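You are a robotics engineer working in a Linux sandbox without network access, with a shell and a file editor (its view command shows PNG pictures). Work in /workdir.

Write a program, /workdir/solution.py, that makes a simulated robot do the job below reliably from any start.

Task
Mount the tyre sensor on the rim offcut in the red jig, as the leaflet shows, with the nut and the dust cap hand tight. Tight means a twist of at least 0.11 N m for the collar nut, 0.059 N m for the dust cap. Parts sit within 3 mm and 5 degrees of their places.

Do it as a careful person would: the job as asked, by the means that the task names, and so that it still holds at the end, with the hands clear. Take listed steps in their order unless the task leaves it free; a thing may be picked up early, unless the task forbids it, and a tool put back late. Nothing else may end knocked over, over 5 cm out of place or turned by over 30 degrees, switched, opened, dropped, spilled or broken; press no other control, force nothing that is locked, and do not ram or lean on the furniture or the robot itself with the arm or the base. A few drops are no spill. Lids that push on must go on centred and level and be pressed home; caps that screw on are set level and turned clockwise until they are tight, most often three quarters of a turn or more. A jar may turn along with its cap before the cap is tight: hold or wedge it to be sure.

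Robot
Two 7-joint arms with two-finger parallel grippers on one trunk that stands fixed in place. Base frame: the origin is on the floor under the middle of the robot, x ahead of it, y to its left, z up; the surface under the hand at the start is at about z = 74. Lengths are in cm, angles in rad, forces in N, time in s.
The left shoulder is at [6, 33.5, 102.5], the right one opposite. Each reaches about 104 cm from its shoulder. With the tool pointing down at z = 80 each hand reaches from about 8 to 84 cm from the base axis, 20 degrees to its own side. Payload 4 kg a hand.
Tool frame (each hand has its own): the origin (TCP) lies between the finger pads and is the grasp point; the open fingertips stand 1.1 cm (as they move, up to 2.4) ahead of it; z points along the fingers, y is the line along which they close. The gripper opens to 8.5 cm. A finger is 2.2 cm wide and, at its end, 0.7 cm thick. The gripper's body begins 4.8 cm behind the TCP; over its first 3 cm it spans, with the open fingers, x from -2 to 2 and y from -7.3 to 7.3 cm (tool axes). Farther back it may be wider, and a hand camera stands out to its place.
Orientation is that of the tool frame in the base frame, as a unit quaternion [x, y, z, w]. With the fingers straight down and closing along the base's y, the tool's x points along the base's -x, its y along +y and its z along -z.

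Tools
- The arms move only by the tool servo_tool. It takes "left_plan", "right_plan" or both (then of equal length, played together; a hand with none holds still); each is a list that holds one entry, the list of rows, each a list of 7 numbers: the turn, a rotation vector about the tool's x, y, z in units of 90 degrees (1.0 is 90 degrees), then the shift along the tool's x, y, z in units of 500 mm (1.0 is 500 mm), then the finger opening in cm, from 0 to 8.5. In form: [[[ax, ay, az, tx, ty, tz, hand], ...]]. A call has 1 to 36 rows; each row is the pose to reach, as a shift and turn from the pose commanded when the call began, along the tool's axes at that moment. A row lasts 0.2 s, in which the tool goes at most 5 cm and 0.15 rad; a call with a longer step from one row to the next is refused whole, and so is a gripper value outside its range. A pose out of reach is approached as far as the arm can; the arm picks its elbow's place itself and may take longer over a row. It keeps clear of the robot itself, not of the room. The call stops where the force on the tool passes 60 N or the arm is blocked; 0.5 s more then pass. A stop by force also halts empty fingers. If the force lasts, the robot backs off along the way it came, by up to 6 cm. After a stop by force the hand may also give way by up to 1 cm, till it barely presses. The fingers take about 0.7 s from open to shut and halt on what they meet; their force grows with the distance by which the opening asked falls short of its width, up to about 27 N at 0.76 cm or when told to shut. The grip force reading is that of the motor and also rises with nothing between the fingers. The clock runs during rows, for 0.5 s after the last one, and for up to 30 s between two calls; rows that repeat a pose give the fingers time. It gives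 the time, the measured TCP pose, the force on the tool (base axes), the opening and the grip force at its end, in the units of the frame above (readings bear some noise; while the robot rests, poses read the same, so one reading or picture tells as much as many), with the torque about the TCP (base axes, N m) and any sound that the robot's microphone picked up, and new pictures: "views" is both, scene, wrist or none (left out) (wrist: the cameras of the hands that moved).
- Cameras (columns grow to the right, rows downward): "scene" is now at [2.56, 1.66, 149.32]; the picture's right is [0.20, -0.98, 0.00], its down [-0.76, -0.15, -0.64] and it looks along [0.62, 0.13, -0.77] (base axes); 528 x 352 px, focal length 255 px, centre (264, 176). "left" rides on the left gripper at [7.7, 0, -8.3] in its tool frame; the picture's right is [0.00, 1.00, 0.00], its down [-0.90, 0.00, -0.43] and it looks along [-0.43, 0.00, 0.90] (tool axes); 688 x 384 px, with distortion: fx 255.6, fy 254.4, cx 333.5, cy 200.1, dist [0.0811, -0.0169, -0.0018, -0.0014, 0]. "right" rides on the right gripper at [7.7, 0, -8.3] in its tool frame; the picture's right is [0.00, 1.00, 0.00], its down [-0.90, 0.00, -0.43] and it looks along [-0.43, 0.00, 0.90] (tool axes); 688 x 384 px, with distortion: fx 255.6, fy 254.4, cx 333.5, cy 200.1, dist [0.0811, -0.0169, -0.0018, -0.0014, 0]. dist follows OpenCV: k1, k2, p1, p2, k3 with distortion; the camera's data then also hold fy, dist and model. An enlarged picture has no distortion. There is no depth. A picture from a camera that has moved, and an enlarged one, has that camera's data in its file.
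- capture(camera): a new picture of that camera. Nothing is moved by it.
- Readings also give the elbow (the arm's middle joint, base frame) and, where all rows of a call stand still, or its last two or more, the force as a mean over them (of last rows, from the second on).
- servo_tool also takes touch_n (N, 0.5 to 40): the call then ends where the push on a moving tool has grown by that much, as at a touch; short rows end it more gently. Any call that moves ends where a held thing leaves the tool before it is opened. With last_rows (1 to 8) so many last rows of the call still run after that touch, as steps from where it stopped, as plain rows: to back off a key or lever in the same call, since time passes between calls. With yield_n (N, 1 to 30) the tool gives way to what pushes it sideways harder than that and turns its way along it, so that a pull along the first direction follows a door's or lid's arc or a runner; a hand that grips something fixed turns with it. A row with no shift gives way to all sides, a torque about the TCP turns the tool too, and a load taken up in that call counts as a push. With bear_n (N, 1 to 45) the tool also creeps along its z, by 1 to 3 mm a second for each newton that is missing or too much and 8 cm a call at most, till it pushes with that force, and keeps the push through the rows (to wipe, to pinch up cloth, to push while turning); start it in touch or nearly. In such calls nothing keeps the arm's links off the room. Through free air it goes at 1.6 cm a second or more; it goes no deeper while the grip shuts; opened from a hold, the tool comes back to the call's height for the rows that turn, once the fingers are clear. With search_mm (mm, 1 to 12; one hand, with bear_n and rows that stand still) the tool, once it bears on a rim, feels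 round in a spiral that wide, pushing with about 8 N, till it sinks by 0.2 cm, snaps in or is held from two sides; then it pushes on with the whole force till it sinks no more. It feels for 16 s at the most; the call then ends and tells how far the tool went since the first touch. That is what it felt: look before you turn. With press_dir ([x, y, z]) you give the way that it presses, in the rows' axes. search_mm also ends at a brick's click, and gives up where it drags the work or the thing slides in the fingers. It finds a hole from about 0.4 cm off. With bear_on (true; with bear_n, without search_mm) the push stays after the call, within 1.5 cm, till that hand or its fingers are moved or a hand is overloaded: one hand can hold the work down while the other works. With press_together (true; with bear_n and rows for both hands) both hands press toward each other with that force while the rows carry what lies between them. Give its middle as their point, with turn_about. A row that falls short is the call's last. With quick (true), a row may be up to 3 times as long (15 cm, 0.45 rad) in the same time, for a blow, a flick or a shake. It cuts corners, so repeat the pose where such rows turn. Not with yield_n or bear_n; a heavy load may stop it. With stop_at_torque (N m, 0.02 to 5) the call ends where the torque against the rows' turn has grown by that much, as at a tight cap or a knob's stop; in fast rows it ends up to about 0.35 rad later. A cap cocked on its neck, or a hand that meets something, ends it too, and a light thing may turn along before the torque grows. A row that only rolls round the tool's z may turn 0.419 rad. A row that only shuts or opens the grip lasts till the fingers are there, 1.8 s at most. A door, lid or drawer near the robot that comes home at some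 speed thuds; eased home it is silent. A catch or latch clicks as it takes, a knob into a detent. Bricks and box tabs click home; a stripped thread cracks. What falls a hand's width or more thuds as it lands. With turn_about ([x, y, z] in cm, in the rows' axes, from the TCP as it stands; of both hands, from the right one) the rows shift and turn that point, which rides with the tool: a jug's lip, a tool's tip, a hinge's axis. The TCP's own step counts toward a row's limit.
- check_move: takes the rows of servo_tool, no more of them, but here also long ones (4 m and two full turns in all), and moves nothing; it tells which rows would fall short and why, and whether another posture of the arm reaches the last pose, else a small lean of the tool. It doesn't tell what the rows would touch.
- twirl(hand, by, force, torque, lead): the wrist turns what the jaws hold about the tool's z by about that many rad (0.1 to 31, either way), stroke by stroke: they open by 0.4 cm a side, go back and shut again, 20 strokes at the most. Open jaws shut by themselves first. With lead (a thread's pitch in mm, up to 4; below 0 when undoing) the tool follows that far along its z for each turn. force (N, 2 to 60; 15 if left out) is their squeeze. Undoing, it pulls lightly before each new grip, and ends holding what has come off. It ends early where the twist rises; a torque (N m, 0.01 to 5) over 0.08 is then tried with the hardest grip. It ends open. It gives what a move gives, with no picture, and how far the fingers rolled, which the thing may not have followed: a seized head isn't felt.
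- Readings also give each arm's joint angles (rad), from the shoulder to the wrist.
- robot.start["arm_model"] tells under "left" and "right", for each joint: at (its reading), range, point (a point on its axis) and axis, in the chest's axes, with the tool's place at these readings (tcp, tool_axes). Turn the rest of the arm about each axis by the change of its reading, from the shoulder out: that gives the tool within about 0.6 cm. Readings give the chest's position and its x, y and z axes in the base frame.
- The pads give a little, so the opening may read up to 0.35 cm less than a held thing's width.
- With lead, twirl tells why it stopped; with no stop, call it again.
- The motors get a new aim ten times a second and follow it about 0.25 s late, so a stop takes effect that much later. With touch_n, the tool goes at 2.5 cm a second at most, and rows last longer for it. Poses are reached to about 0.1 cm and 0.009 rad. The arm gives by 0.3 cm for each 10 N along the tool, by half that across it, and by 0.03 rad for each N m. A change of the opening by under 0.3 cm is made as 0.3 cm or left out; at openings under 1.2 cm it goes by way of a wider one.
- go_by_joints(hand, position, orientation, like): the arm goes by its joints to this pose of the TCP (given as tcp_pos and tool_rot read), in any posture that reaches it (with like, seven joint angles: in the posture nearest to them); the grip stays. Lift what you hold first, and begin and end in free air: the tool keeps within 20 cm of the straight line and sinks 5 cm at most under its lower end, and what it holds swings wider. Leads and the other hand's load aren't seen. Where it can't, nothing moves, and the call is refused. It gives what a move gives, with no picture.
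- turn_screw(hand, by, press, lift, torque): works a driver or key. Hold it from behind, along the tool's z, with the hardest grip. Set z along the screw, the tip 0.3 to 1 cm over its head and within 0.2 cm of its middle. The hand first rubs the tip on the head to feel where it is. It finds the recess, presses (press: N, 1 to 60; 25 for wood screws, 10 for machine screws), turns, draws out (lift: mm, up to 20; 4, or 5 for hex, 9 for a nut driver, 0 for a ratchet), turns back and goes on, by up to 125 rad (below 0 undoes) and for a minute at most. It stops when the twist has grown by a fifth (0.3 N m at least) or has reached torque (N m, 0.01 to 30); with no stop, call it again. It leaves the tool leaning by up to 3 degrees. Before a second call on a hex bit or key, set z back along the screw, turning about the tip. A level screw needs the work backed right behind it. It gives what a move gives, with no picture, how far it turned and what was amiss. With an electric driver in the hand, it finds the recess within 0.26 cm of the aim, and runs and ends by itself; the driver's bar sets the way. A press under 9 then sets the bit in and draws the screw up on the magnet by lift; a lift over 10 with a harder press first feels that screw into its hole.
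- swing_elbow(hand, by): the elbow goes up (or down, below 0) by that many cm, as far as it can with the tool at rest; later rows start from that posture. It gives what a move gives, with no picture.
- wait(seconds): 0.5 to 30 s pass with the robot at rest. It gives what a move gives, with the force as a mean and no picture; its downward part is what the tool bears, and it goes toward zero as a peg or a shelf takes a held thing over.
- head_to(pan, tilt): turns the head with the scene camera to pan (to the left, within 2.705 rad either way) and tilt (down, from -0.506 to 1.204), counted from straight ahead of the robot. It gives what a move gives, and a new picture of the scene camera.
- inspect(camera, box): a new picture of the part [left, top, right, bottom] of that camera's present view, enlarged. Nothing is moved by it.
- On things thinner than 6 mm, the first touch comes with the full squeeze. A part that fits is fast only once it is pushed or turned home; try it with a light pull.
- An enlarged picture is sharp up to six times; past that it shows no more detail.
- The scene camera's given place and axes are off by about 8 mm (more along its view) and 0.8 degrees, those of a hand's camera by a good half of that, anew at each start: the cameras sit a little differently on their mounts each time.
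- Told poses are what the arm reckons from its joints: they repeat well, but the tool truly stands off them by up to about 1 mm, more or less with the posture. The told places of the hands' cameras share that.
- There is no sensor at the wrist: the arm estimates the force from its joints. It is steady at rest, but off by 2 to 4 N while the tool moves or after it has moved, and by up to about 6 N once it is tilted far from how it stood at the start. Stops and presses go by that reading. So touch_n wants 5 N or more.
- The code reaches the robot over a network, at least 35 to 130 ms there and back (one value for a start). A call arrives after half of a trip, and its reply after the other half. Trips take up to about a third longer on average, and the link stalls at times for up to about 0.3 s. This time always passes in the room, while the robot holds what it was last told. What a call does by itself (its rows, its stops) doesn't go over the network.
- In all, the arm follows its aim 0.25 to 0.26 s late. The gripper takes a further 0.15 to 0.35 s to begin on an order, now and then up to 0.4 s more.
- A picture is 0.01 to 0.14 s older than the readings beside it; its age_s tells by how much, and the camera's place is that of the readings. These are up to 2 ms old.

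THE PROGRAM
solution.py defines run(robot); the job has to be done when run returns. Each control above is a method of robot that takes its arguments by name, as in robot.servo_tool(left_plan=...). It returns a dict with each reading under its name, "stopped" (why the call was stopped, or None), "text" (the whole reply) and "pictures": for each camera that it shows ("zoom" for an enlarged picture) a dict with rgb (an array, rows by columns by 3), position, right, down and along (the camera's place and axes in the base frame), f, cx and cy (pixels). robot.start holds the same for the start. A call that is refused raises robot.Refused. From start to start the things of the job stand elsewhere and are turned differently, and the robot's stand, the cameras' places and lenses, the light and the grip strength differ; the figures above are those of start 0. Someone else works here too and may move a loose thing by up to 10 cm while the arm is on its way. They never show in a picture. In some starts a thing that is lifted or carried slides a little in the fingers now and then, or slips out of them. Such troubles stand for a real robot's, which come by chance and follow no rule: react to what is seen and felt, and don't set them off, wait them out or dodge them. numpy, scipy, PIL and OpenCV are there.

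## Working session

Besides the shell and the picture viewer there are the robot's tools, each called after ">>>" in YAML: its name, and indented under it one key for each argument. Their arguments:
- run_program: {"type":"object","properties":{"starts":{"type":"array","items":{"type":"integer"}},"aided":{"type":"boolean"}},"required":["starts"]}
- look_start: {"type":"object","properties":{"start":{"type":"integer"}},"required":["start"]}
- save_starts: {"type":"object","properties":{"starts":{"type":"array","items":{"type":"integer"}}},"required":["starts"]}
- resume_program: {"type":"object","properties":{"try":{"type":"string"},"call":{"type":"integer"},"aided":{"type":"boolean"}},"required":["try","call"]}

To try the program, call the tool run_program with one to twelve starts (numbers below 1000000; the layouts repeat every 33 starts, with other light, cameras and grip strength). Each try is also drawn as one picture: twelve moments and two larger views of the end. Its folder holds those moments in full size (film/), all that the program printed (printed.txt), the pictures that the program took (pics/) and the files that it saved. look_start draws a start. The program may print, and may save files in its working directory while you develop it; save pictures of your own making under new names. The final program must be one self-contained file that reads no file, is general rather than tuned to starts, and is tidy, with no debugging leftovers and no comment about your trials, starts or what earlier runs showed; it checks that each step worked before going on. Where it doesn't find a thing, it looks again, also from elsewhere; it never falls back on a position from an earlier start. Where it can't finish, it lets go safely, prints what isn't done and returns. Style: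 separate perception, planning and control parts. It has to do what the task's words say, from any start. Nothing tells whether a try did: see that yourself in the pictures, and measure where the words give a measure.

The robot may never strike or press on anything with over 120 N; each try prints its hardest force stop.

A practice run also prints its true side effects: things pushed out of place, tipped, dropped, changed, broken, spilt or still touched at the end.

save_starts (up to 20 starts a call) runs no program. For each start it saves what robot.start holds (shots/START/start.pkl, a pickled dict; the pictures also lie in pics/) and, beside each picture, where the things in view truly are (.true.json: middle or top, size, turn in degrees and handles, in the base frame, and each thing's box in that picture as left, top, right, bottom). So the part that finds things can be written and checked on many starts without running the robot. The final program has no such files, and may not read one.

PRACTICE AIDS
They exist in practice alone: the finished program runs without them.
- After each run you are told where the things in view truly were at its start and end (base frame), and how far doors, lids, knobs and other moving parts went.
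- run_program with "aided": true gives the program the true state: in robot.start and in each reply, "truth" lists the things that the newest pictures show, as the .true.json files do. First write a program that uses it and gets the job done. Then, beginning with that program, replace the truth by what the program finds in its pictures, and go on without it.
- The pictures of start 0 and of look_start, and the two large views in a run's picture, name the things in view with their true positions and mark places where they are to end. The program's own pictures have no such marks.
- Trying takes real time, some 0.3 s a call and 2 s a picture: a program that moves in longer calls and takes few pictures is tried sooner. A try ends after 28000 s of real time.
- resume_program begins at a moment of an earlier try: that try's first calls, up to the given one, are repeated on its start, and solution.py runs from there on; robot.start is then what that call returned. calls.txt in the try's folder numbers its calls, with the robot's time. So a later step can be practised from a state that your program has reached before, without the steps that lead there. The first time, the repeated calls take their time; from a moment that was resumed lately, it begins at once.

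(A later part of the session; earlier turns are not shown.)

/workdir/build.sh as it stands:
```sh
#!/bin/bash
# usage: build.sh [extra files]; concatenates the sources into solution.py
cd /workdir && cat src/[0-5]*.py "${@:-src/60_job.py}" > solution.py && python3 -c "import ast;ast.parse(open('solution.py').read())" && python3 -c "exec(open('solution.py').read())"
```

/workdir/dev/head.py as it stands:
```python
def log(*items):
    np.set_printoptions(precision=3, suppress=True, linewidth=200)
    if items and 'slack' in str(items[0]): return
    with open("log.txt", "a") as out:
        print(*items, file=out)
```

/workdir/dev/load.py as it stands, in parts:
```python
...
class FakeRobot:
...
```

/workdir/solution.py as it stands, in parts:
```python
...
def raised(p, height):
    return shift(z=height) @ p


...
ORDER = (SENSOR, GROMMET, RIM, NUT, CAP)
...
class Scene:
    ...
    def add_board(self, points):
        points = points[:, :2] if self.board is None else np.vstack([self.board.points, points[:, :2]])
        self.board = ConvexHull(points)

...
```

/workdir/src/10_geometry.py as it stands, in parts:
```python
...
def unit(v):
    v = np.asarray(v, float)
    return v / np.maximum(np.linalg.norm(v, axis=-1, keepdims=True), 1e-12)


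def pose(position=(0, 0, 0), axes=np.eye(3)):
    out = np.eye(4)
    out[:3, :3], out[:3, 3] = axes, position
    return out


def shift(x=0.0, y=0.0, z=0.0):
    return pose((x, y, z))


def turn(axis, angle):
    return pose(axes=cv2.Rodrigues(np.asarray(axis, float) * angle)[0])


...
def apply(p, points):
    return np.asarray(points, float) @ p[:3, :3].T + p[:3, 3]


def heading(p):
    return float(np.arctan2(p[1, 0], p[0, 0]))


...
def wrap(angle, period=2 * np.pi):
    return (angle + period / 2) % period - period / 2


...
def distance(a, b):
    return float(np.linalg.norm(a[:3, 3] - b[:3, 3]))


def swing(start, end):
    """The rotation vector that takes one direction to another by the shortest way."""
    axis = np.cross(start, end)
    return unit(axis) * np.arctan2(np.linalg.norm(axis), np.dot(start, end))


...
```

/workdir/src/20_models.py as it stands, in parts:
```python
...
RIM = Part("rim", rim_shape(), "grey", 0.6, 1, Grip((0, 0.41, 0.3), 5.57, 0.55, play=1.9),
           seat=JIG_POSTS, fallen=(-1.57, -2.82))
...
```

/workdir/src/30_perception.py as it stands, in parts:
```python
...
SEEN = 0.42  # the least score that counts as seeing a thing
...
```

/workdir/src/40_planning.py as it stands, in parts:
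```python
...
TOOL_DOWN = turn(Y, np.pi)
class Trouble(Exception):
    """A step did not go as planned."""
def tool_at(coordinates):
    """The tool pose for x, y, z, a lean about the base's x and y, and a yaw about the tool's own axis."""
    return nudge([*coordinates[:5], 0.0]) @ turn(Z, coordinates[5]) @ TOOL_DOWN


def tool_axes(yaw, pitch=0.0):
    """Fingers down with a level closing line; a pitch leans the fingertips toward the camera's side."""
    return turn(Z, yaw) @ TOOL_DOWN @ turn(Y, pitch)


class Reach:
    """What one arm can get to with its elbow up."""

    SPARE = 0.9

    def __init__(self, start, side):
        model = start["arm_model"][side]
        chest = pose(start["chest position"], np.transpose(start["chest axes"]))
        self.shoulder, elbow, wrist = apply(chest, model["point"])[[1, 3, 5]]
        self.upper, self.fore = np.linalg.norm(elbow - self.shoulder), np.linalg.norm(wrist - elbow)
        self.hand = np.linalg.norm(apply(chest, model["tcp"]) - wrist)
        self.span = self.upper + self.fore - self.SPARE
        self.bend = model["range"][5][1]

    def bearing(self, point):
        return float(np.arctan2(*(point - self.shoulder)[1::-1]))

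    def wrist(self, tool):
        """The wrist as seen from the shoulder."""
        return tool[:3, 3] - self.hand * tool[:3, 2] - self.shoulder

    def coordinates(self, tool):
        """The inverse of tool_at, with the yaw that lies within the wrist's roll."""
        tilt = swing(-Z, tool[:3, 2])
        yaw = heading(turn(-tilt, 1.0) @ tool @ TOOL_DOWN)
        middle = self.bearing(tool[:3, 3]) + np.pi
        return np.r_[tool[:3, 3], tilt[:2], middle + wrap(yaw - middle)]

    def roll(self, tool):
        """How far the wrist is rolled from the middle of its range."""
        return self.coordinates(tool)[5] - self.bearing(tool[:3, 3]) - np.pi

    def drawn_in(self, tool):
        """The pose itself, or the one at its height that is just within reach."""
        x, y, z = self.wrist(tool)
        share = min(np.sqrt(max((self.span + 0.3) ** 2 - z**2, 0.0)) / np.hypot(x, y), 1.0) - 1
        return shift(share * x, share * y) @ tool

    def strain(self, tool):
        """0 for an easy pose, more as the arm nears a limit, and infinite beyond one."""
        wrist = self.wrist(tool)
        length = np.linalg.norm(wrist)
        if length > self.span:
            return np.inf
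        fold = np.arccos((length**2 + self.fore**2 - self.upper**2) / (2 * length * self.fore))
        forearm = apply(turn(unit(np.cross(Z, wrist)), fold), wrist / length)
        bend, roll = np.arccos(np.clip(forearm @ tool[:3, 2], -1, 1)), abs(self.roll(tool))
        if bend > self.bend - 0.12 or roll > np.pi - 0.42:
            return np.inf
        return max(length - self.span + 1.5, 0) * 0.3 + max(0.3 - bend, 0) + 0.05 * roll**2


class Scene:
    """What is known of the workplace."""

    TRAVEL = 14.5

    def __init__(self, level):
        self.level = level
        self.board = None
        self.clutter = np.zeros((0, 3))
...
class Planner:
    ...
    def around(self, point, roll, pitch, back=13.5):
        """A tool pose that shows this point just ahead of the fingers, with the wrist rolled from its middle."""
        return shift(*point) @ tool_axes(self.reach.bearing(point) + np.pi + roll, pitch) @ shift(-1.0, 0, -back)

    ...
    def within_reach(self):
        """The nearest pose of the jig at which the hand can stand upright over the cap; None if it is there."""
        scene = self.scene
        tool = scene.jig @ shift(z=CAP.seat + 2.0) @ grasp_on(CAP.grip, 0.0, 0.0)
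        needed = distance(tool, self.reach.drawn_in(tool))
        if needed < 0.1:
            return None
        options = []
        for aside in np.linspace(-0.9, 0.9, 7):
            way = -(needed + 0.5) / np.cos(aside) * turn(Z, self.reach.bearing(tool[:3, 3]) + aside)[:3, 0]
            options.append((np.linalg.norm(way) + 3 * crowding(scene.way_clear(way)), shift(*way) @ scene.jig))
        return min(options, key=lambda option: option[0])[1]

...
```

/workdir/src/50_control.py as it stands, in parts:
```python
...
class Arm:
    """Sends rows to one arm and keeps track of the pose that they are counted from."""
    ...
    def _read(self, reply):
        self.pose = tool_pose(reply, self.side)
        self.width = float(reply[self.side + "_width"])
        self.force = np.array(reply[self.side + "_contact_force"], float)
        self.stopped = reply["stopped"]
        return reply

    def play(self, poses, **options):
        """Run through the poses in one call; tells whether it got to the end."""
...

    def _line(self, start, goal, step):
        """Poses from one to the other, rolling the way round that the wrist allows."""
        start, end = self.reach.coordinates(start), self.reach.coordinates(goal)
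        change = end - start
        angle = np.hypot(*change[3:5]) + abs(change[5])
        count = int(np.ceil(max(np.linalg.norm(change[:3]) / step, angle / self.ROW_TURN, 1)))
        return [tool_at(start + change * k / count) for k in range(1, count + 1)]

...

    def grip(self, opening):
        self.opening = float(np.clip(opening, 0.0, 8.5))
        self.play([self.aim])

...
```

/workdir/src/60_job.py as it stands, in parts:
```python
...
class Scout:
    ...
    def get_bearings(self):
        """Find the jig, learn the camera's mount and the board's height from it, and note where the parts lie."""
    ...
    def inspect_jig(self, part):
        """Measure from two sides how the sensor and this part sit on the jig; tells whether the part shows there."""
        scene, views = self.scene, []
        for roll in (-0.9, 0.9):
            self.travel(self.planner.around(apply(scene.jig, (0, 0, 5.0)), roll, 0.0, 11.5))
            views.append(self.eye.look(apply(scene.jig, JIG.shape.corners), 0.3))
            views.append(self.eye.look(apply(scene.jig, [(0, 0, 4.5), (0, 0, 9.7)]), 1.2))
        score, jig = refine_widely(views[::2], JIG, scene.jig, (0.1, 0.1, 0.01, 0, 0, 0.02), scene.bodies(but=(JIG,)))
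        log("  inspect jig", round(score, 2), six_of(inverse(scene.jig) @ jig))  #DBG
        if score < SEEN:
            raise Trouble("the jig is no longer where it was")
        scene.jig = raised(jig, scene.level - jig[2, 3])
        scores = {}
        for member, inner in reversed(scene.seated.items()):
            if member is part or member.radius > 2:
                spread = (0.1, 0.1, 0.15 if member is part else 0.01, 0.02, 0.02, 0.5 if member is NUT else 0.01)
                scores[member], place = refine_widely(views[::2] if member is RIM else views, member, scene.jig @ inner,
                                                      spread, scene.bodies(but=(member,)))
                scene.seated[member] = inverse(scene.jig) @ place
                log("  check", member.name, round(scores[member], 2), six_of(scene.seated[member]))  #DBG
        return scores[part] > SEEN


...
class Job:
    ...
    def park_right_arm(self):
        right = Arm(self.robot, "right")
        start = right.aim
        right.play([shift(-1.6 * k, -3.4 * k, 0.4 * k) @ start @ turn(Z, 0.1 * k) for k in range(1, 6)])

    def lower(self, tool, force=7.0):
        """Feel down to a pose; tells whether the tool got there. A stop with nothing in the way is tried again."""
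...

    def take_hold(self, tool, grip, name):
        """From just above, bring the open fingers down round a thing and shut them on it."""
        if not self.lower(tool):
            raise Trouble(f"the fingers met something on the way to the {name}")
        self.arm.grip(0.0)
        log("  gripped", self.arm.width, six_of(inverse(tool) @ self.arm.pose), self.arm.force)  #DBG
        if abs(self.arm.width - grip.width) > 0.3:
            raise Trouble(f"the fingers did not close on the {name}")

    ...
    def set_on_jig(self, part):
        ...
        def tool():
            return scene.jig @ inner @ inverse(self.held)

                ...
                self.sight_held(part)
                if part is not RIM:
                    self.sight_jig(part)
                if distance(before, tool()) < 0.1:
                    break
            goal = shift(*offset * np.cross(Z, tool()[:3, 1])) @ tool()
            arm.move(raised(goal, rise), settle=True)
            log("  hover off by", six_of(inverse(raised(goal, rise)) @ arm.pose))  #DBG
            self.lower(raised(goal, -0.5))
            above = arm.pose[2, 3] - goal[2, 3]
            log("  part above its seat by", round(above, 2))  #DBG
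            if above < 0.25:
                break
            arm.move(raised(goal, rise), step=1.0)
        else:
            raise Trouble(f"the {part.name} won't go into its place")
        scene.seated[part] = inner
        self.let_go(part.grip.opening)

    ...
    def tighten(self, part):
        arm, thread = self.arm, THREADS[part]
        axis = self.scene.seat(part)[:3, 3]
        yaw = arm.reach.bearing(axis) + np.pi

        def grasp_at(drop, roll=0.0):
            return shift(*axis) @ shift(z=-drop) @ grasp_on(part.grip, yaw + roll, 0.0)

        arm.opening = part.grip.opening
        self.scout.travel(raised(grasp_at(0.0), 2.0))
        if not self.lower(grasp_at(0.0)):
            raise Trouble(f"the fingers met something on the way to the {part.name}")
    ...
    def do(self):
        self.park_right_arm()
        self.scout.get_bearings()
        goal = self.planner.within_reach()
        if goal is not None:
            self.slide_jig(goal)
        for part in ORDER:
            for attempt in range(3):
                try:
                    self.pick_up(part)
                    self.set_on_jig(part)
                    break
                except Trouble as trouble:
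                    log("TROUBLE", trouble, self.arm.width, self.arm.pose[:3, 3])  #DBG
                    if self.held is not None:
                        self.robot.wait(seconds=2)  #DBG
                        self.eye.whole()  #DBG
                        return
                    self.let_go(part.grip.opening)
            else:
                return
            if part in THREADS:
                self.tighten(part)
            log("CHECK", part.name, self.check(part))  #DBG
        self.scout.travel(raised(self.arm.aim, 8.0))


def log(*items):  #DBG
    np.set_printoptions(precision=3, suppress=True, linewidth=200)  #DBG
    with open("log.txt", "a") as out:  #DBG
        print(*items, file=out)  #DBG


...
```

```bash
cd /workdir && grep -A200 "placing rim" runs/030_start1/log.txt | grep -v "slack" | cut -c1-170 | head -50; echo; tail -n 22 runs/030_start12/log.txt | cut -c1-150
```

```text
placing rim 0.0 [66.284  7.642 82.019  0.001  0.003  2.825]
    held 0.74 0.74 [ 0.003 -0.063  0.001] [-0.003  0.     0.003]
    held 0.75 0.74 [ 0.027 -0.061 -0.027] [-0.007  0.004  0.003]
  jig 0.71 [-0.087 -0.003 -0.003  0.     0.    -0.001]
    held 0.73 0.73 [-0.003 -0.006 -0.003] [-0.001  0.    -0.   ]
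    held 0.72 0.72 [ 0.005 -0.003 -0.025] [-0.     0.006 -0.   ]
  hover off by [-0.004  0.049 -0.044  0.002  0.003  0.002]
  lowered 0.64 [-2.3  5.   4.6]
  part above its seat by 0.14
  inspect jig 0.47 [ 0.077 -0.018  0.005  0.     0.    -0.   ]
  check rim 0.9 [-0.056 -0.04   5.382 -0.025  0.002 -0.003]
  check sensor 0.61 [-0.045 -0.031  1.763  0.001  0.001 -3.141]
CHECK rim True
  stereo collar nut 0.0 0.77 497 172 [ 59.216 -10.221   0.102   0.002   0.017   0.898]
  stereo collar nut 1.71 0.16 470 -120 [ 58.351 -10.268   0.683   1.349   1.176   1.017]
  stereo collar nut 3.14 0.45 354 10 [ 59.293 -10.157   0.858   2.825   1.301  -0.036]
  pre-grasp 0.87 [ 0.016 -0.025 -0.002  0.     0.    -0.032] [59.496 -9.929 78.33  -0.152  0.13   0.866]
  lowered -0.03 [-0.6 -0.4  2.4]
  gripped 1.4 [-0.01   0.025  0.028 -0.001 -0.002 -0.005] [ 0.2 -0.3  2. ]
placing collar nut 1.59 [65.741  7.438 84.579 -0.11  -0.165  2.563]
    held 0.7 0.7 [-0.007 -0.024 -0.005] [-0. -0.  0.]
    held 0.71 0.7 [-0.015 -0.024  0.006] [-0.    -0.003  0.001]
  jig 0.66 [-0.006  0.008  0.006  0.     0.     0.001]
    held 0.72 0.72 [-0.001 -0.     0.   ] [-0. -0.  0.]
    held 0.73 0.72 [-0.013  0.     0.018] [-0.001 -0.003  0.001]
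  jig 0.59 [-0.006  0.007  0.006  0.     0.    -0.   ]
  hover off by [ 0.042  0.021  0.005 -0.001 -0.003 -0.002]
  lowered 0.59 [0.4 1.1 2.8]
  part above its seat by 0.09
  lowered -0.05 [-2.1 -0.4  2.1]
  twirl None [ 0.076 -0.153  0.088]

    held 0.85 0.85 [0.066 0.    0.049] [ 0. -0. -0.]
    held 0.85 0.85 [ 0.06  -0.     0.064] [ 0.003 -0.002 -0.002]
  jig 0.78 [-0.006  0.01   0.005  0.     0.     0.002]
    held 0.83 0.83 [0.003 0.    0.002] [ 0. -0. -0.]
    held 0.84 0.84 [ 0.    -0.     0.007] [ 0.003  0.004 -0.003]
  jig 0.75 [-0.026  0.005  0.004  0.     0.    -0.   ]
  hover off by [ 0.072  0.02  -0.042  0.004 -0.002 -0.   ]
      slack 18 [ 0.141  0.006 -0.504  0.006  0.002  0.002] [-1.7  1.2  5.4] 
  lowered 0.52 [-1.7  1.2  5.4]
  part above its seat by 0.02
      slack 1 [ 0.14   0.015 -0.493  0.004 -0.002 -0.   ] [-0.9  0.1 -1.1] 
  inspect jig 0.81 [ 0.034 -0.01   0.015  0.     0.    -0.001]
  check grommet 0.76 [-0.082 -0.005  5.094 -0.011  0.013  0.524]
  check sensor 0.76 [-0.028 -0.011  1.849 -0.007 -0.001  3.138]
CHECK grommet True
  stereo rim 0.0 0.94 694 360 [75.431 21.031  0.866  0.006  0.001 -1.572]
  stereo rim -1.57 0.7 585 162 [77.631 21.026  2.67  -1.222  1.232 -1.199]
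  stereo rim -2.82 0.83 516 212 [75.467 20.97   1.343 -2.151 -2.145  0.101]
  pre-grasp 0.88 [-0.024  0.03   0.001  0.     0.     0.   ] [75.871 21.342 77.734 -0.2    0.     1.57 ]
  lowered -0.01 [ 0.9  1.9 -0.6]
  gripped 5.57 [-0.004 -0.019 -0.017 -0.003  0.001  0.   ] [ 0.9  1.6 -0.1]
TROUBLE the rim can't be set down as it is held 5.57 [75.92 21.3  80.21]
```

```bash
cd /workdir && tail -n 4 runs/030_start1/calls.txt; cat > dev/t9.py <<'EOF'
exec(open('/workdir/dev/load.py').read())
r=Reach(FakeRobot(12).start,'left'); print(r.shoulder,r.upper,r.fore,r.hand,r.bend)
for z in (78,84.5,86.2,88.2,89.6):
    print(z,[round(np.sqrt((r.upper+r.fore-sp)**2-(z+r.hand-r.shoulder[2])**2),1) for sp in (0,0.45,0.9,1.2)])
EOF
python3 dev/t9.py; cat > dev/e2.py <<'EOF'
def run(robot):
    arm=Arm(robot,'left'); log(robot.start['text'][:900]); log(arm.pose, arm.reach.coordinates(arm.pose), tool_at(arm.reach.coordinates(arm.pose)))
    x,y,z=arm.pose[:3,3]
    for q in (0.5,1.0,1.5,2.0,2.5,3.0):
        pass
    b=arm.reach.bearing(arm.pose[:3,3]); d=np.array([np.cos(b),np.sin(b),0])
    r0=np.linalg.norm((arm.pose[:3,3]-arm.reach.shoulder)[:2])
    rows=[[0,0,0,*(arm.pose[:3,:3].T@(d*(r-r0)+[0,0,88.2-z])/50),3.0] for r in (70,70.5,71,71.3,71.6,71.9,72.2)]
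    log(robot.check_move(left_plan=[[[float(v) for v in r] for r in rows]])['text'][:900])
EOF
./build.sh dev/head.py dev/e2.py
```

```text
128 217.7 s servo_tool
129 219.9 s servo_tool
130 268.9 s twirl
131 271.2 s servo_tool
[  6.077  33.542 102.47 ] 42.07742187311479 31.44495755392677 30.950006462035887 2.04204
78 [np.float64(73.2), np.float64(72.8), np.float64(72.3), np.float64(72.0)]
84.5 [np.float64(72.4), np.float64(71.9), np.float64(71.5), np.float64(71.1)]
86.2 [np.float64(72.0), np.float64(71.6), np.float64(71.1), np.float64(70.8)]
88.2 [np.float64(71.6), np.float64(71.1), np.float64(70.7), np.float64(70.4)]
89.6 [np.float64(71.3), np.float64(70.8), np.float64(70.3), np.float64(70.0)]
```

>>> resume_program:
  try: "030_start1"
  call: 131

```text
start 1: the program ran to its end; ended at 271 s after 1 calls; force stops 0; side effects: none; picture: runs/031_start1/film.png
truly, at the start (base frame, cm): valve jig middle [66.2, 7.3, 78.3], turned -18.0 degrees; upright tyre sensor middle [60.0, 24.0, 78.7], turned -90.0 degrees; sealing grommet middle [68.0, -12.0, 76.3], turned -90.0 degrees; wheel rim offcut middle [70.9, 26.0, 76.9], turned -90.0 degrees; collar nut middle [59.3, -10.2, 76.0], turned 140.0 degrees; dust cap middle [50.8, -11.8, 75.9], turned -101.0 degrees; blue parts board middle [63.0, 4.0, 75.1], turned -90.0 degrees
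truly, at the end (base frame, cm): valve jig middle [66.2, 7.3, 78.3], turned -18.0 degrees; upright tyre sensor middle [66.2, 7.3, 80.5], turned -18.0 degrees; sealing grommet middle [66.2, 7.4, 80.5], turned -86.0 degrees; wheel rim offcut middle [66.3, 7.8, 81.4], turned -18.0 degrees; collar nut middle [66.2, 7.3, 82.2], turned -114.0 degrees; dust cap middle [50.8, -11.8, 75.9], turned -101.0 degrees; blue parts board middle [63.0, 4.0, 75.1], turned -90.0 degrees; valve mount leaflet middle [89.8, 4.0, 87.3], turned -90.0 degrees
```

```bash
cd /workdir && cat runs/031_start1/log.txt | cut -c1-400
```

```text
time_s: 271.2
left_tcp_pos: [66.16, 7.26, 84.52]
left_tool_rot: [0.413, 0.911, -0.004, 0.007]
left_contact_force: [-2.0, 2.4, 1.3]
left_wrist_torque: [-0.34, -0.37, -0.11]
left_width: 2.32
left_finger_force: 0.0
left_joint angles: [0.051, 1.464, -1.784, 0.88, 1.623, 1.785, 3.058]
left_elbow: [47.81, 32.21, 107.61]
left hand out of reach, approached as far as the arm can: row 4 (row 4: joint 7 at its end (1 is at the shoulder); short by 0.0 cm and 0.122 rad)
right_tcp_pos: [40.92, -40.57, 108.35]
right_tool_rot: [0.247, 0.969, 0.002, 0.0]
right_contact_force: [-1.0, -2.1, -0.3]
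right_wrist_torque: [0.41, -0.06, -0.08]
right_width: 8.53
right_finger_force: 0.2
right_joint angles: [-1.159, 0.298, -1.23, 1.593, 0.279, 1.45, 2.552]
right_elbow: [9.89, -44.19, 142.89]
left joints allow a turn about the tool's z of: [0.0, -6.109]
chest position: [-0.01, -0.01, 102.48]
chest axes: [[1.0, 0.0, 0.
[[-0.659  0.752  0.009 66.16 ]
 [ 0.752  0.659 -0.013  7.26 ]
 [-0.016 -0.002 -1.    84.52 ]
 [ 0.     0.     0.     1.   ]] [66.16   7.26  84.52  -0.013 -0.009  5.432] [[-0.659  0.752  0.009 66.16 ]
 [ 0.752  0.659 -0.013  7.26 ]
 [-0.016 -0.002 -1.    84.52 ]
 [ 0.     0.     0.     1.   ]]
left hand would fall short: row 1, 2, 3, 4, 5, 6, 7 (row 1: joint 7 at its end (1 is at the shoulder); short by 5.6 cm and 0.0 rad; another posture of the arm reaches the last pose)
```

```bash
cd /workdir && python3 - <<'EOF'
def sub(f,a,b):
    s=open(f).read(); assert s.count(a)==1,(f,a,s.count(a)); open(f,'w').write(s.replace(a,b))
q='src/40_planning.py'
s=open(q).read()
a=s.index('class Reach:'); b=s.index('class Scene:')
s=s[:a]+'''class Reach:
    """What the left arm can get to."""

    def __init__(self, start, side):
        model = start["arm_model"][side]
        chest = pose(start["chest position"], np.transpose(start["chest axes"]))
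        self.shoulder, elbow, wrist = apply(chest, model["point"])[[1, 3, 5]]
        self.upper, self.fore = np.linalg.norm(elbow - self.shoulder), np.linalg.norm(wrist - elbow)
        self.hand = np.linalg.norm(apply(chest, model["tcp"]) - wrist)
        self.span = self.upper + self.fore - 0.4
        self.bend = model["range"][5][1]

    def bearing(self, point):
        return float(np.arctan2(*(point - self.shoulder)[1::-1]))

    def easy_yaw(self, point):
        """The tool's yaw at this point with the wrist's roll about midway; the elbow stands out to the left."""
        return self.bearing(point) + np.pi - 0.2

    def wrist(self, tool):
        """The wrist as seen from the shoulder."""
        return tool[:3, 3] - self.hand * tool[:3, 2] - self.shoulder

    def coordinates(self, tool, roll=0.0):
        """The inverse of tool_at, with the yaw that lies nearest to this roll of the wrist."""
        tilt = swing(-Z, tool[:3, 2])
        yaw = heading(turn(-tilt, 1.0) @ tool @ TOOL_DOWN)
        middle = self.easy_yaw(tool[:3, 3]) + roll
        return np.r_[tool[:3, 3], tilt[:2], middle + wrap(yaw - middle)]

    def drawn_in(self, tool, spare=0.0):
        """The pose itself, or the one at its height that is just within reach."""
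        x, y, z = self.wrist(tool)
        share = min(np.sqrt(max((self.span - spare) ** 2 - z**2, 0.0)) / np.hypot(x, y), 1.0) - 1
        return shift(share * x, share * y) @ tool

    def strain(self, tool):
        """0 for an easy pose, more as the arm nears a limit, and infinite beyond one."""
        wrist = self.wrist(tool)
        length = np.linalg.norm(wrist)
        if length > self.span:
            return np.inf
        fold = np.arccos((length**2 + self.fore**2 - self.upper**2) / (2 * length * self.fore))
        forearm = apply(turn(unit(np.cross(Z, wrist)), fold), wrist / length)
        bend = np.arccos(np.clip(forearm @ tool[:3, 2], -1, 1))
        roll = abs(self.coordinates(tool)[5] - self.easy_yaw(tool[:3, 3]))
        spares = np.array([(self.span - length) / 0.5, (self.bend - 0.08 - bend) / 0.08, (2.7 - roll) / 0.25])
        if spares.min() < 0:
            return np.inf
        return 5 * np.sum(np.maximum(1 - spares, 0)) + 0.1 * max(3 - spares[0], 0) + max(0.3 - bend, 0) + 0.05 * roll**2


'''+s[b:]
s=s.replace("tool_axes(self.reach.bearing(point) + np.pi + roll, pitch)","tool_axes(self.reach.easy_yaw(point) + roll, pitch)")
s=s.replace('''        needed = distance(tool, self.reach.drawn_in(tool))
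        if needed < 0.1:
            return None''','''        if distance(tool, self.reach.drawn_in(tool, 0.25)) < 0.01:
            return None
        needed = distance(tool, self.reach.drawn_in(tool, 0.9))''').replace("-(needed + 0.5) /","-needed /")
open(q,'w').write(s)
c='src/50_control.py'
s=open(c).read()
a=s.index('    def _line('); b=s.index('    def grip(')
s=s[:a]+'''    def _line(self, start, end, step):
        change = end - start
        angle = np.hypot(*change[3:5]) + abs(change[5])
        count = int(np.ceil(max(np.linalg.norm(change[:3]) / step, angle / self.ROW_TURN, 1) - 0.05))
        return [start + change * k / count for k in range(1, count + 1)]

    def _follow(self, goals, step, rests, **options):
        """Go by these poses, rolling the way round that the wrist allows; tells whether nothing stopped it."""
        path = [self.reach.coordinates(self.aim, self.roll)]
        for goal in goals:
            path += self._line(path[-1], self.reach.coordinates(self.reach.drawn_in(goal)), step)
        path = path[1:] + path[-1:] * rests
        for _ in range(len(path) // self.ROWS + 2):
            path[:1] = self._line(self.reach.coordinates(self.aim, self.roll), path[0], step)
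            if not self.play([tool_at(point) for point in path[:self.ROWS]], **options):
                return False
            del path[:self.ROWS]
            if not path:
                break
        return True

    def move(self, *goals, step=4.0, settle=False):
        """Go through free air."""
        if not self._follow(goals, step, 2 * settle):
            raise Trouble(self.stopped)

    def feel(self, goal, force=7.0, step=0.3):
        """Go slowly till the goal or a touch; tells whether it got to the goal."""
        return self._follow([goal], step, 1, touch_n=force)

'''+s[b:]
s=s.replace('''        self.stopped = reply["stopped"]''','''        self.roll = -reply[self.side + "_joint angles"][6]
        self.stopped = reply["stopped"]''')
open(c,'w').write(s)
j='src/60_job.py'
sub(j,"yaw = arm.reach.bearing(axis) + np.pi","yaw = arm.reach.easy_yaw(axis)")
sub(j,'''        if score < SEEN:
            raise Trouble("the jig is no longer where it was")
        scene.jig = raised''','''        if score < SEEN - 0.15 * (RIM in scene.seated):
            raise Trouble("the jig is no longer where it was")
        scene.jig = raised''')
EOF
./build.sh
```

```text
(no output)
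```

>>> run_program:
  starts: [1,12]

```text
start 1: the program ran to its end; ended at 604 s after 209 calls; force stops 0; side effects: none; picture: runs/032_start1/film.png
truly, at the start (base frame, cm): valve jig middle [66.2, 7.3, 78.3], turned -18.0 degrees; upright tyre sensor middle [60.0, 24.0, 78.7], turned -90.0 degrees; sealing grommet middle [68.0, -12.0, 76.3], turned -90.0 degrees; wheel rim offcut middle [70.9, 26.0, 76.9], turned -90.0 degrees; collar nut middle [59.3, -10.2, 76.0], turned 140.0 degrees; dust cap middle [50.8, -11.8, 75.9], turned -101.0 degrees; blue parts board middle [63.0, 4.0, 75.1], turned -90.0 degrees
truly, at the end (base frame, cm): valve jig middle [66.2, 7.3, 78.3], turned -18.0 degrees; upright tyre sensor middle [66.2, 7.3, 80.5], turned -19.0 degrees; sealing grommet middle [66.2, 7.3, 80.5], turned -60.0 degrees; wheel rim offcut middle [66.3, 7.7, 81.4], turned -18.0 degrees; collar nut middle [66.2, 7.4, 81.8], turned 141.0 degrees; dust cap middle [66.2, 7.4, 83.9], turned -76.0 degrees; blue parts board middle [63.0, 4.0, 75.1], turned -90.0 degrees; valve mount leaflet middle [89.8, 4.0, 87.3], turned -90.0 degrees

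start 12: the program ran to its end; ended at 230 s after 136 calls; force stops 0; side effects: rim offcut is still touched; picture: runs/032_start12/film.png
truly, at the start (base frame, cm): valve jig middle [70.3, -0.7, 78.3], turned -113.0 degrees; upright tyre sensor middle [65.0, 19.0, 78.7], turned -90.0 degrees; sealing grommet middle [73.0, -17.0, 76.3], turned -90.0 degrees; wheel rim offcut middle [75.9, 21.0, 76.9], turned -90.0 degrees; collar nut middle [66.0, -23.1, 76.0], turned 83.0 degrees; dust cap middle [62.7, 9.1, 75.9], turned -77.0 degrees; blue parts board middle [68.0, -1.0, 75.1], turned -90.0 degrees
truly, at the end (base frame, cm): valve jig middle [68.6, 0.1, 78.3], turned -111.0 degrees; upright tyre sensor middle [68.6, 0.2, 80.5], turned -111.0 degrees; wheel rim offcut middle [69.0, 0.4, 85.6], turned -111.0 degrees; collar nut middle [66.0, -23.1, 76.0], turned 83.0 degrees; dust cap middle [62.7, 9.1, 75.9], turned -77.0 degrees; blue parts board middle [68.0, -1.0, 75.1], turned -90.0 degrees; valve mount leaflet middle [94.8, -1.0, 87.3], turned -90.0 degrees
```

```bash
cd /workdir && grep -A200 "placing collar" runs/032_start1/log.txt | grep -v "slack\|held" | cut -c1-170 | head -50; echo; grep -A200 "CHECK sensor" runs/032_start12/log.txt | grep -v "held" | cut -c1-130 | head -50
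```

```text
placing collar nut 1.58 [65.828  7.434 84.643 -0.111 -0.166  2.559]
  jig 0.71 [-0.02   0.004  0.007  0.     0.    -0.   ]
  jig 0.62 [ 0.007 -0.018  0.007  0.     0.     0.   ]
  hover off by [ 0.022  0.025 -0.072  0.003  0.003 -0.002]
  lowered 0.55 [-2.   2.7  3.3]
  part above its seat by 0.05
  lowered -0.08 [-2.1  0.3  2.5]
  twirl None [-0.055 -0.056  0.131]
  twirl None [-0.117 -0.11   0.331]
  twirl None [-0.079 -0.039  0.491]
  twirl the twist at the wrist rose to the torque asked for [-0.002 -0.032  0.591]
  snug [1.57, 1.43, 1.4, 1.43, 1.51]
  inspect jig 0.44 [ 0.031 -0.004 -0.001  0.     0.    -0.002]
  check collar nut 0.6 [-0.042  0.023  5.776 -0.006 -0.007  2.144]
  check rim 0.88 [-0.014  0.023  5.343 -0.019  0.006 -0.016]
  check sensor 0.43 [-0.062 -0.027  1.789 -0.001 -0.011 -3.141]
CHECK collar nut True
  stereo dust cap 0.0 0.83 308 126 [ 50.776 -11.823  -0.04   -0.016  -0.033   0.001]
  stereo dust cap 1.57 0.31 274 -31 [ 51.624 -12.082   0.877   1.041  -1.442  -1.44 ]
  stereo dust cap 3.14 0.64 292 63 [ 50.73  -11.799   1.356   3.125   0.001   0.052]
  pre-grasp 0.79 [-0.07   0.032  0.002  0.     0.    -0.   ] [ 50.607 -11.619  77.954  -0.087  -0.05    2.095]
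  lowered -0.03 [1.1 2.6 2.2]
  gripped 1.27 [ 0.006  0.025  0.035 -0.005 -0.     0.003] [1.2 2.8 2.1]
placing dust cap 1.73 [65.948  7.387 86.188 -0.059 -0.081  2.554]
  jig 0.7 [-0.016 -0.016  0.006  0.     0.     0.002]
  jig 0.73 [ 0.02   0.019  0.005  0.     0.    -0.   ]
  hover off by [-0.026  0.049  0.013  0.004  0.001 -0.001]
  lowered 0.46 [-3.1  2.   6.7]
  part above its seat by -0.04
  lowered 0.03 [-0.3  1.3  2.7]
  twirl None [ 0.016 -0.09   0.172]
  twirl the twist at the wrist rose to the torque asked for [ 0.092 -0.033  0.242]
  snug [1.27, 1.27, 1.27, 1.27]
  inspect jig 0.48 [-0.01   0.006  0.001  0.     0.    -0.002]
  check dust cap 0.85 [-0.055  0.054  8.042 -0.017  0.001  0.785]
  check rim 0.88 [-0.029  0.041  5.355 -0.023  0.002 -0.002]
  check sensor 0.0 [-0.062 -0.027  1.789 -0.001 -0.011 -3.141]
CHECK dust cap True

CHECK sensor True
  stereo grommet 0.0 0.88 422 196 [ 72.93  -17.027   0.867  -0.005  -0.006   0.001]
  stereo grommet 3.14 0.89 271 129 [ 72.931 -17.026   1.098   3.135  -0.     -0.013]
  pre-grasp 0.93 [ 0.012  0.05  -0.003  0.     0.     0.   ] [ 72.34  -16.376  78.016  -0.297  -0.297   2.358]
  lowered -0.03 [ 0.1  1.7 -0.1]
  gripped 1.84 [ 0.026  0.017  0.051 -0.001 -0.001  0.   ] [-0.1  1.   0. ]
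placing grommet 1.94 [68.856  0.915 82.116 -0.39   0.154  1.198]
  jig 0.78 [-0.016 -0.042  0.005  0.     0.    -0.   ]
  jig 0.76 [-0.015  0.039  0.004  0.     0.    -0.001]
  hover off by [ 0.052  0.048 -0.03  -0.001  0.002  0.001]
      slack 18 [ 0.208 -0.016 -0.442  0.001  0.006  0.001] [0.3 2.  1.2] stopped in row 18 (left hand): the force on the tool chan
      slack 3 [ 0.22  -0.019 -0.448 -0.     0.     0.002] [-1.7  3.2  6.8] 
  lowered 0.5 [-1.7  3.2  6.8]
  part above its seat by -0.0
      slack 1 [ 0.211 -0.006 -0.441 -0.    -0.002 -0.001] [0.2 2.2 0.3] 
  inspect jig 0.79 [ 0.021 -0.014  0.003  0.     0.     0.001]
  check grommet 0.74 [-0.062  0.018  5.052 -0.004 -0.003  0.785]
  check sensor 0.76 [-0.04   0.045  1.866 -0.003  0.001  3.141]
CHECK grommet True
  stereo rim 0.0 0.94 695 363 [75.438 21.007  0.845 -0.004  0.005 -1.571]
  stereo rim -1.57 0.72 580 175 [77.705 21.032  2.267 -1.229  1.228 -1.198]
  stereo rim -2.82 0.48 510 33 [75.589 20.597  1.878 -2.113 -2.108  0.188]
  pre-grasp 0.86 [-0.057  0.029  0.005  0.     0.     0.002] [75.877 21.209 77.718 -0.1   -0.     1.572]
  lowered 0.0 [-0.1  0.1  0.2]
  gripped 5.57 [ 0.003 -0.023 -0.042 -0.002  0.003  0.001] [-0.1 -0.3  0.2]
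placing rim 0.36 [68.93   0.128 82.161 -0.096  0.039  1.198]
  jig 0.73 [ 0.004  0.006 -0.005  0.     0.     0.001]
  hover off by [-0.002 -0.042  0.084 -0.003 -0.002  0.002]
      slack 17 [ 0.13  -0.029 -1.029  0.001 -0.001  0.001] [0.6 1.  1. ] stopped in row 16 (left hand): the force on the tool chan
      slack 5 [ 0.122 -0.048 -1.019  0.001 -0.001  0.001] [0.3 0.7 1.5] stopped in row 4 (left hand): the force on the tool change
  lowered 1.03 [0.3 0.7 1.5]
  part above its seat by 0.53
  hover off by [-0.024 -0.045  0.013  0.004 -0.002  0.001]
      slack 17 [ 0.134 -0.003 -1.036  0.001 -0.001  0.001] [-0.3  0.2  0. ] stopped in row 16 (left hand): the force on the tool c
      slack 5 [ 0.13  -0.012 -1.036  0.001 -0.001  0.001] [ 0.5 -0.6  0.1] stopped in row 4 (left hand): the force on the tool cha
  lowered 1.04 [ 0.5 -0.6  0.1]
  part above its seat by 0.54
      slack 3 [-0.109  0.002  0.076 -0.005  0.002 -0.002] [ 1.   0.9 -1.8] 
  hover off by [-0.109  0.002  0.076 -0.005  0.002 -0.002]
      slack 17 [-0.046 -0.023 -1.033 -0.005  0.002 -0.002] [0.7 1.2 1.4] stopped in row 15 (left hand): the force on the tool chan
      slack 5 [-0.043 -0.014 -1.033 -0.002  0.001 -0.003] [0.3 1.1 1.4] stopped in row 4 (left hand): the force on the tool change
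  lowered 1.02 [0.3 1.1 1.4]
  part above its seat by 0.52
      slack 4 [0.17  0.022 0.074 0.003 0.    0.006] [ 0.3  1.7 -1.1] 
      slack 4 [0.119 0.104 0.009 0.003 0.    0.003] [ 1.2  0.9 -2. ] 
      slack 3 [0.159 0.008 0.073 0.003 0.    0.002] [ 1.6  1.  -2.3] 
  hover off by [0.159 0.008 0.073 0.003 0.    0.002]
      slack 17 [ 0.241 -0.037 -0.994  0.003  0.     0.002] [-0.6  2.5 -0.2] stopped in row 16 (left hand): the force on the tool c
      slack 5 [ 0.215 -0.049 -0.997  0.003  0.     0.002] [-0.4  0.8  0.5] stopped in row 4 (left hand): the force on the tool cha
  lowered 1.01 [-0.4  0.8  0.5]
```

```bash
cd /workdir && python3 - <<'EOF'
def sub(f,a,b):
    s=open(f).read(); assert s.count(a)==1,(f,a,s.count(a)); open(f,'w').write(s.replace(a,b))
j='src/60_job.py'
sub(j,'''            self.lower(raised(goal, -0.5))
            above = arm.pose[2, 3] - goal[2, 3]
            log("  part above its seat by", round(above, 2))  #DBG
            if above < 0.25:
                break
''','''            if self.work_in(goal):
                break
''')
sub(j,'''    def take_hold(''','''    def work_in(self, goal):
        """Lower what the fingers hold till it rests, wriggling it where it catches; tells whether it is home."""
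        arm = self.arm
        for _ in range(3):
            self.lower(raised(goal, -0.5))
            caught = arm.pose[2, 3] - goal[2, 3]
            log("  part above its seat by", round(caught, 2))  #DBG
            if caught < 0.25:
                return True
            arm.wriggle(raised(goal, caught - 0.45), 0.17)
            log("  wriggled", (arm.pose - goal)[:3, 3], arm.force)  #DBG
            if arm.pose[2, 3] - goal[2, 3] > caught - 0.2:
                break
        return False

    def take_hold(''')
sub('src/50_control.py','''    def grip(''','''    def wriggle(self, centre, radius):
        """Circle round a pose, in a level plane."""
        angles = np.arange(1, 17) * np.pi / 4
        self.play([shift(radius * np.cos(a), radius * np.sin(a)) @ centre for a in angles] + [centre] * 2)

    def grip(''')
s=open(j).read()
a=s.index('\n\ndef log(')
open(j,'w').write(s[:a])
open('src/70_run.py','w').write('''

def run(robot):
    Job(robot).do()
''')
sub(j,'''        self.park_right_arm()
        self.scout.get_bearings()
''','''        if self.scene.jig is None:  #DBG
            self.park_right_arm()
            self.scout.get_bearings()
''')
sub(j,'''        for part in ORDER:
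''','''        for part in ORDER:
            if part in self.scene.seated: continue  #DBG
''')
EOF
cat > dev/run_dev.py <<'EOF'


import json as _json
STATE=None
_t=[0.0,0]
def log(*items):
    np.set_printoptions(precision=3, suppress=True, linewidth=200)
    with open("log.txt", "a") as out:
        print(f"{_t[1]:3d}", *items, file=out)
class Counting:
    def __init__(s,r): s._r=r; s.start=r.start; s.Refused=r.Refused
    def __getattr__(s,name):
        f=getattr(s._r,name)
        def call(**k):
            _t[1]+=1; r=f(**k)
            t=r.get('text','')
            for line in t.splitlines():
                if any(w in line for w in ('sound','thud','crack','click','out of reach','slid','left the','blocked')): log('   !!',line[:200])
            for cam,p in r.get('pictures',{}).items():
                with open('pics.txt','a') as o: print(_t[1],cam,p['position'],p['f'],file=o)
            return r
        return call
PARTS={p.name:p for p in ORDER}
def dump(job):
    sc=job.scene
    d=dict(call=_t[1],mount=job.eye.mount.tolist(),told=job.eye.told_mount.tolist(),chroma=[float(x) for x in job.eye.board_chroma],level=float(sc.level),board=sc.board.points[sc.board.vertices].tolist(),clutter=np.round(sc.clutter,2).tolist(),jig=sc.jig.tolist(),
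      loose={p.name:v.tolist() for p,v in sc.loose.items()},seated={p.name:v.tolist() for p,v in sc.seated.items()},opening=float(job.arm.opening))
    with open('state.jsonl','a') as o: print(_json.dumps(d),file=o)
    log('CHECKPOINT')
def restore(job,d):
    sc=job.scene; A=np.array; _t[1]=d['call']
    job.eye.mount=A(d['mount']); job.eye.told_mount=A(d['told']); job.eye.board_chroma=A(d['chroma'],np.float32); sc.level=d['level']; sc.add_board(A(d['board'])); sc.clutter=A(d['clutter']); sc.jig=A(d['jig'])
    sc.loose={PARTS[k]:A(v) for k,v in d['loose'].items()}; sc.seated={PARTS[k]:A(v) for k,v in d['seated'].items()}; job.arm.opening=d['opening']
_pick=Job.pick_up
def _pick_up(self,part):
    dump(self); return _pick(self,part)
Job.pick_up=_pick_up
def make_job(robot):
    robot=Counting(robot)
    if STATE:
        if 'left' not in robot.start.get('pictures',{}):
            robot.start=dict(robot.start); robot.start['pictures']={'left':robot.capture(camera='left')['pictures']['left']}
    job=Job(robot)
    if STATE: restore(job,STATE)
    return job
def run(robot):
    make_job(robot).do()
EOF
cat > build.sh <<'EOF'
#!/bin/bash
# usage: build.sh            -> dev build;  build.sh RUN CALL [extra files] -> dev build resuming from a checkpoint;  build.sh final
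cd /workdir
if [ "$1" = final ]; then
  cat src/*.py | grep -v '#DBG$' > solution.py
else
  cat src/[0-6]*.py dev/run_dev.py > solution.py
  if [ -n "$2" ] && [ -d "runs/$1" ]; then
    echo "STATE=$(grep "^{\"call\": $2," runs/$1/state.jsonl | tail -1)" >> solution.py; shift 2
  fi
  [ -n "$1" ] && cat "$@" >> solution.py
fi
python3 -c "exec(open('solution.py').read())"
EOF
./build.sh
```

```text
(no output)
```

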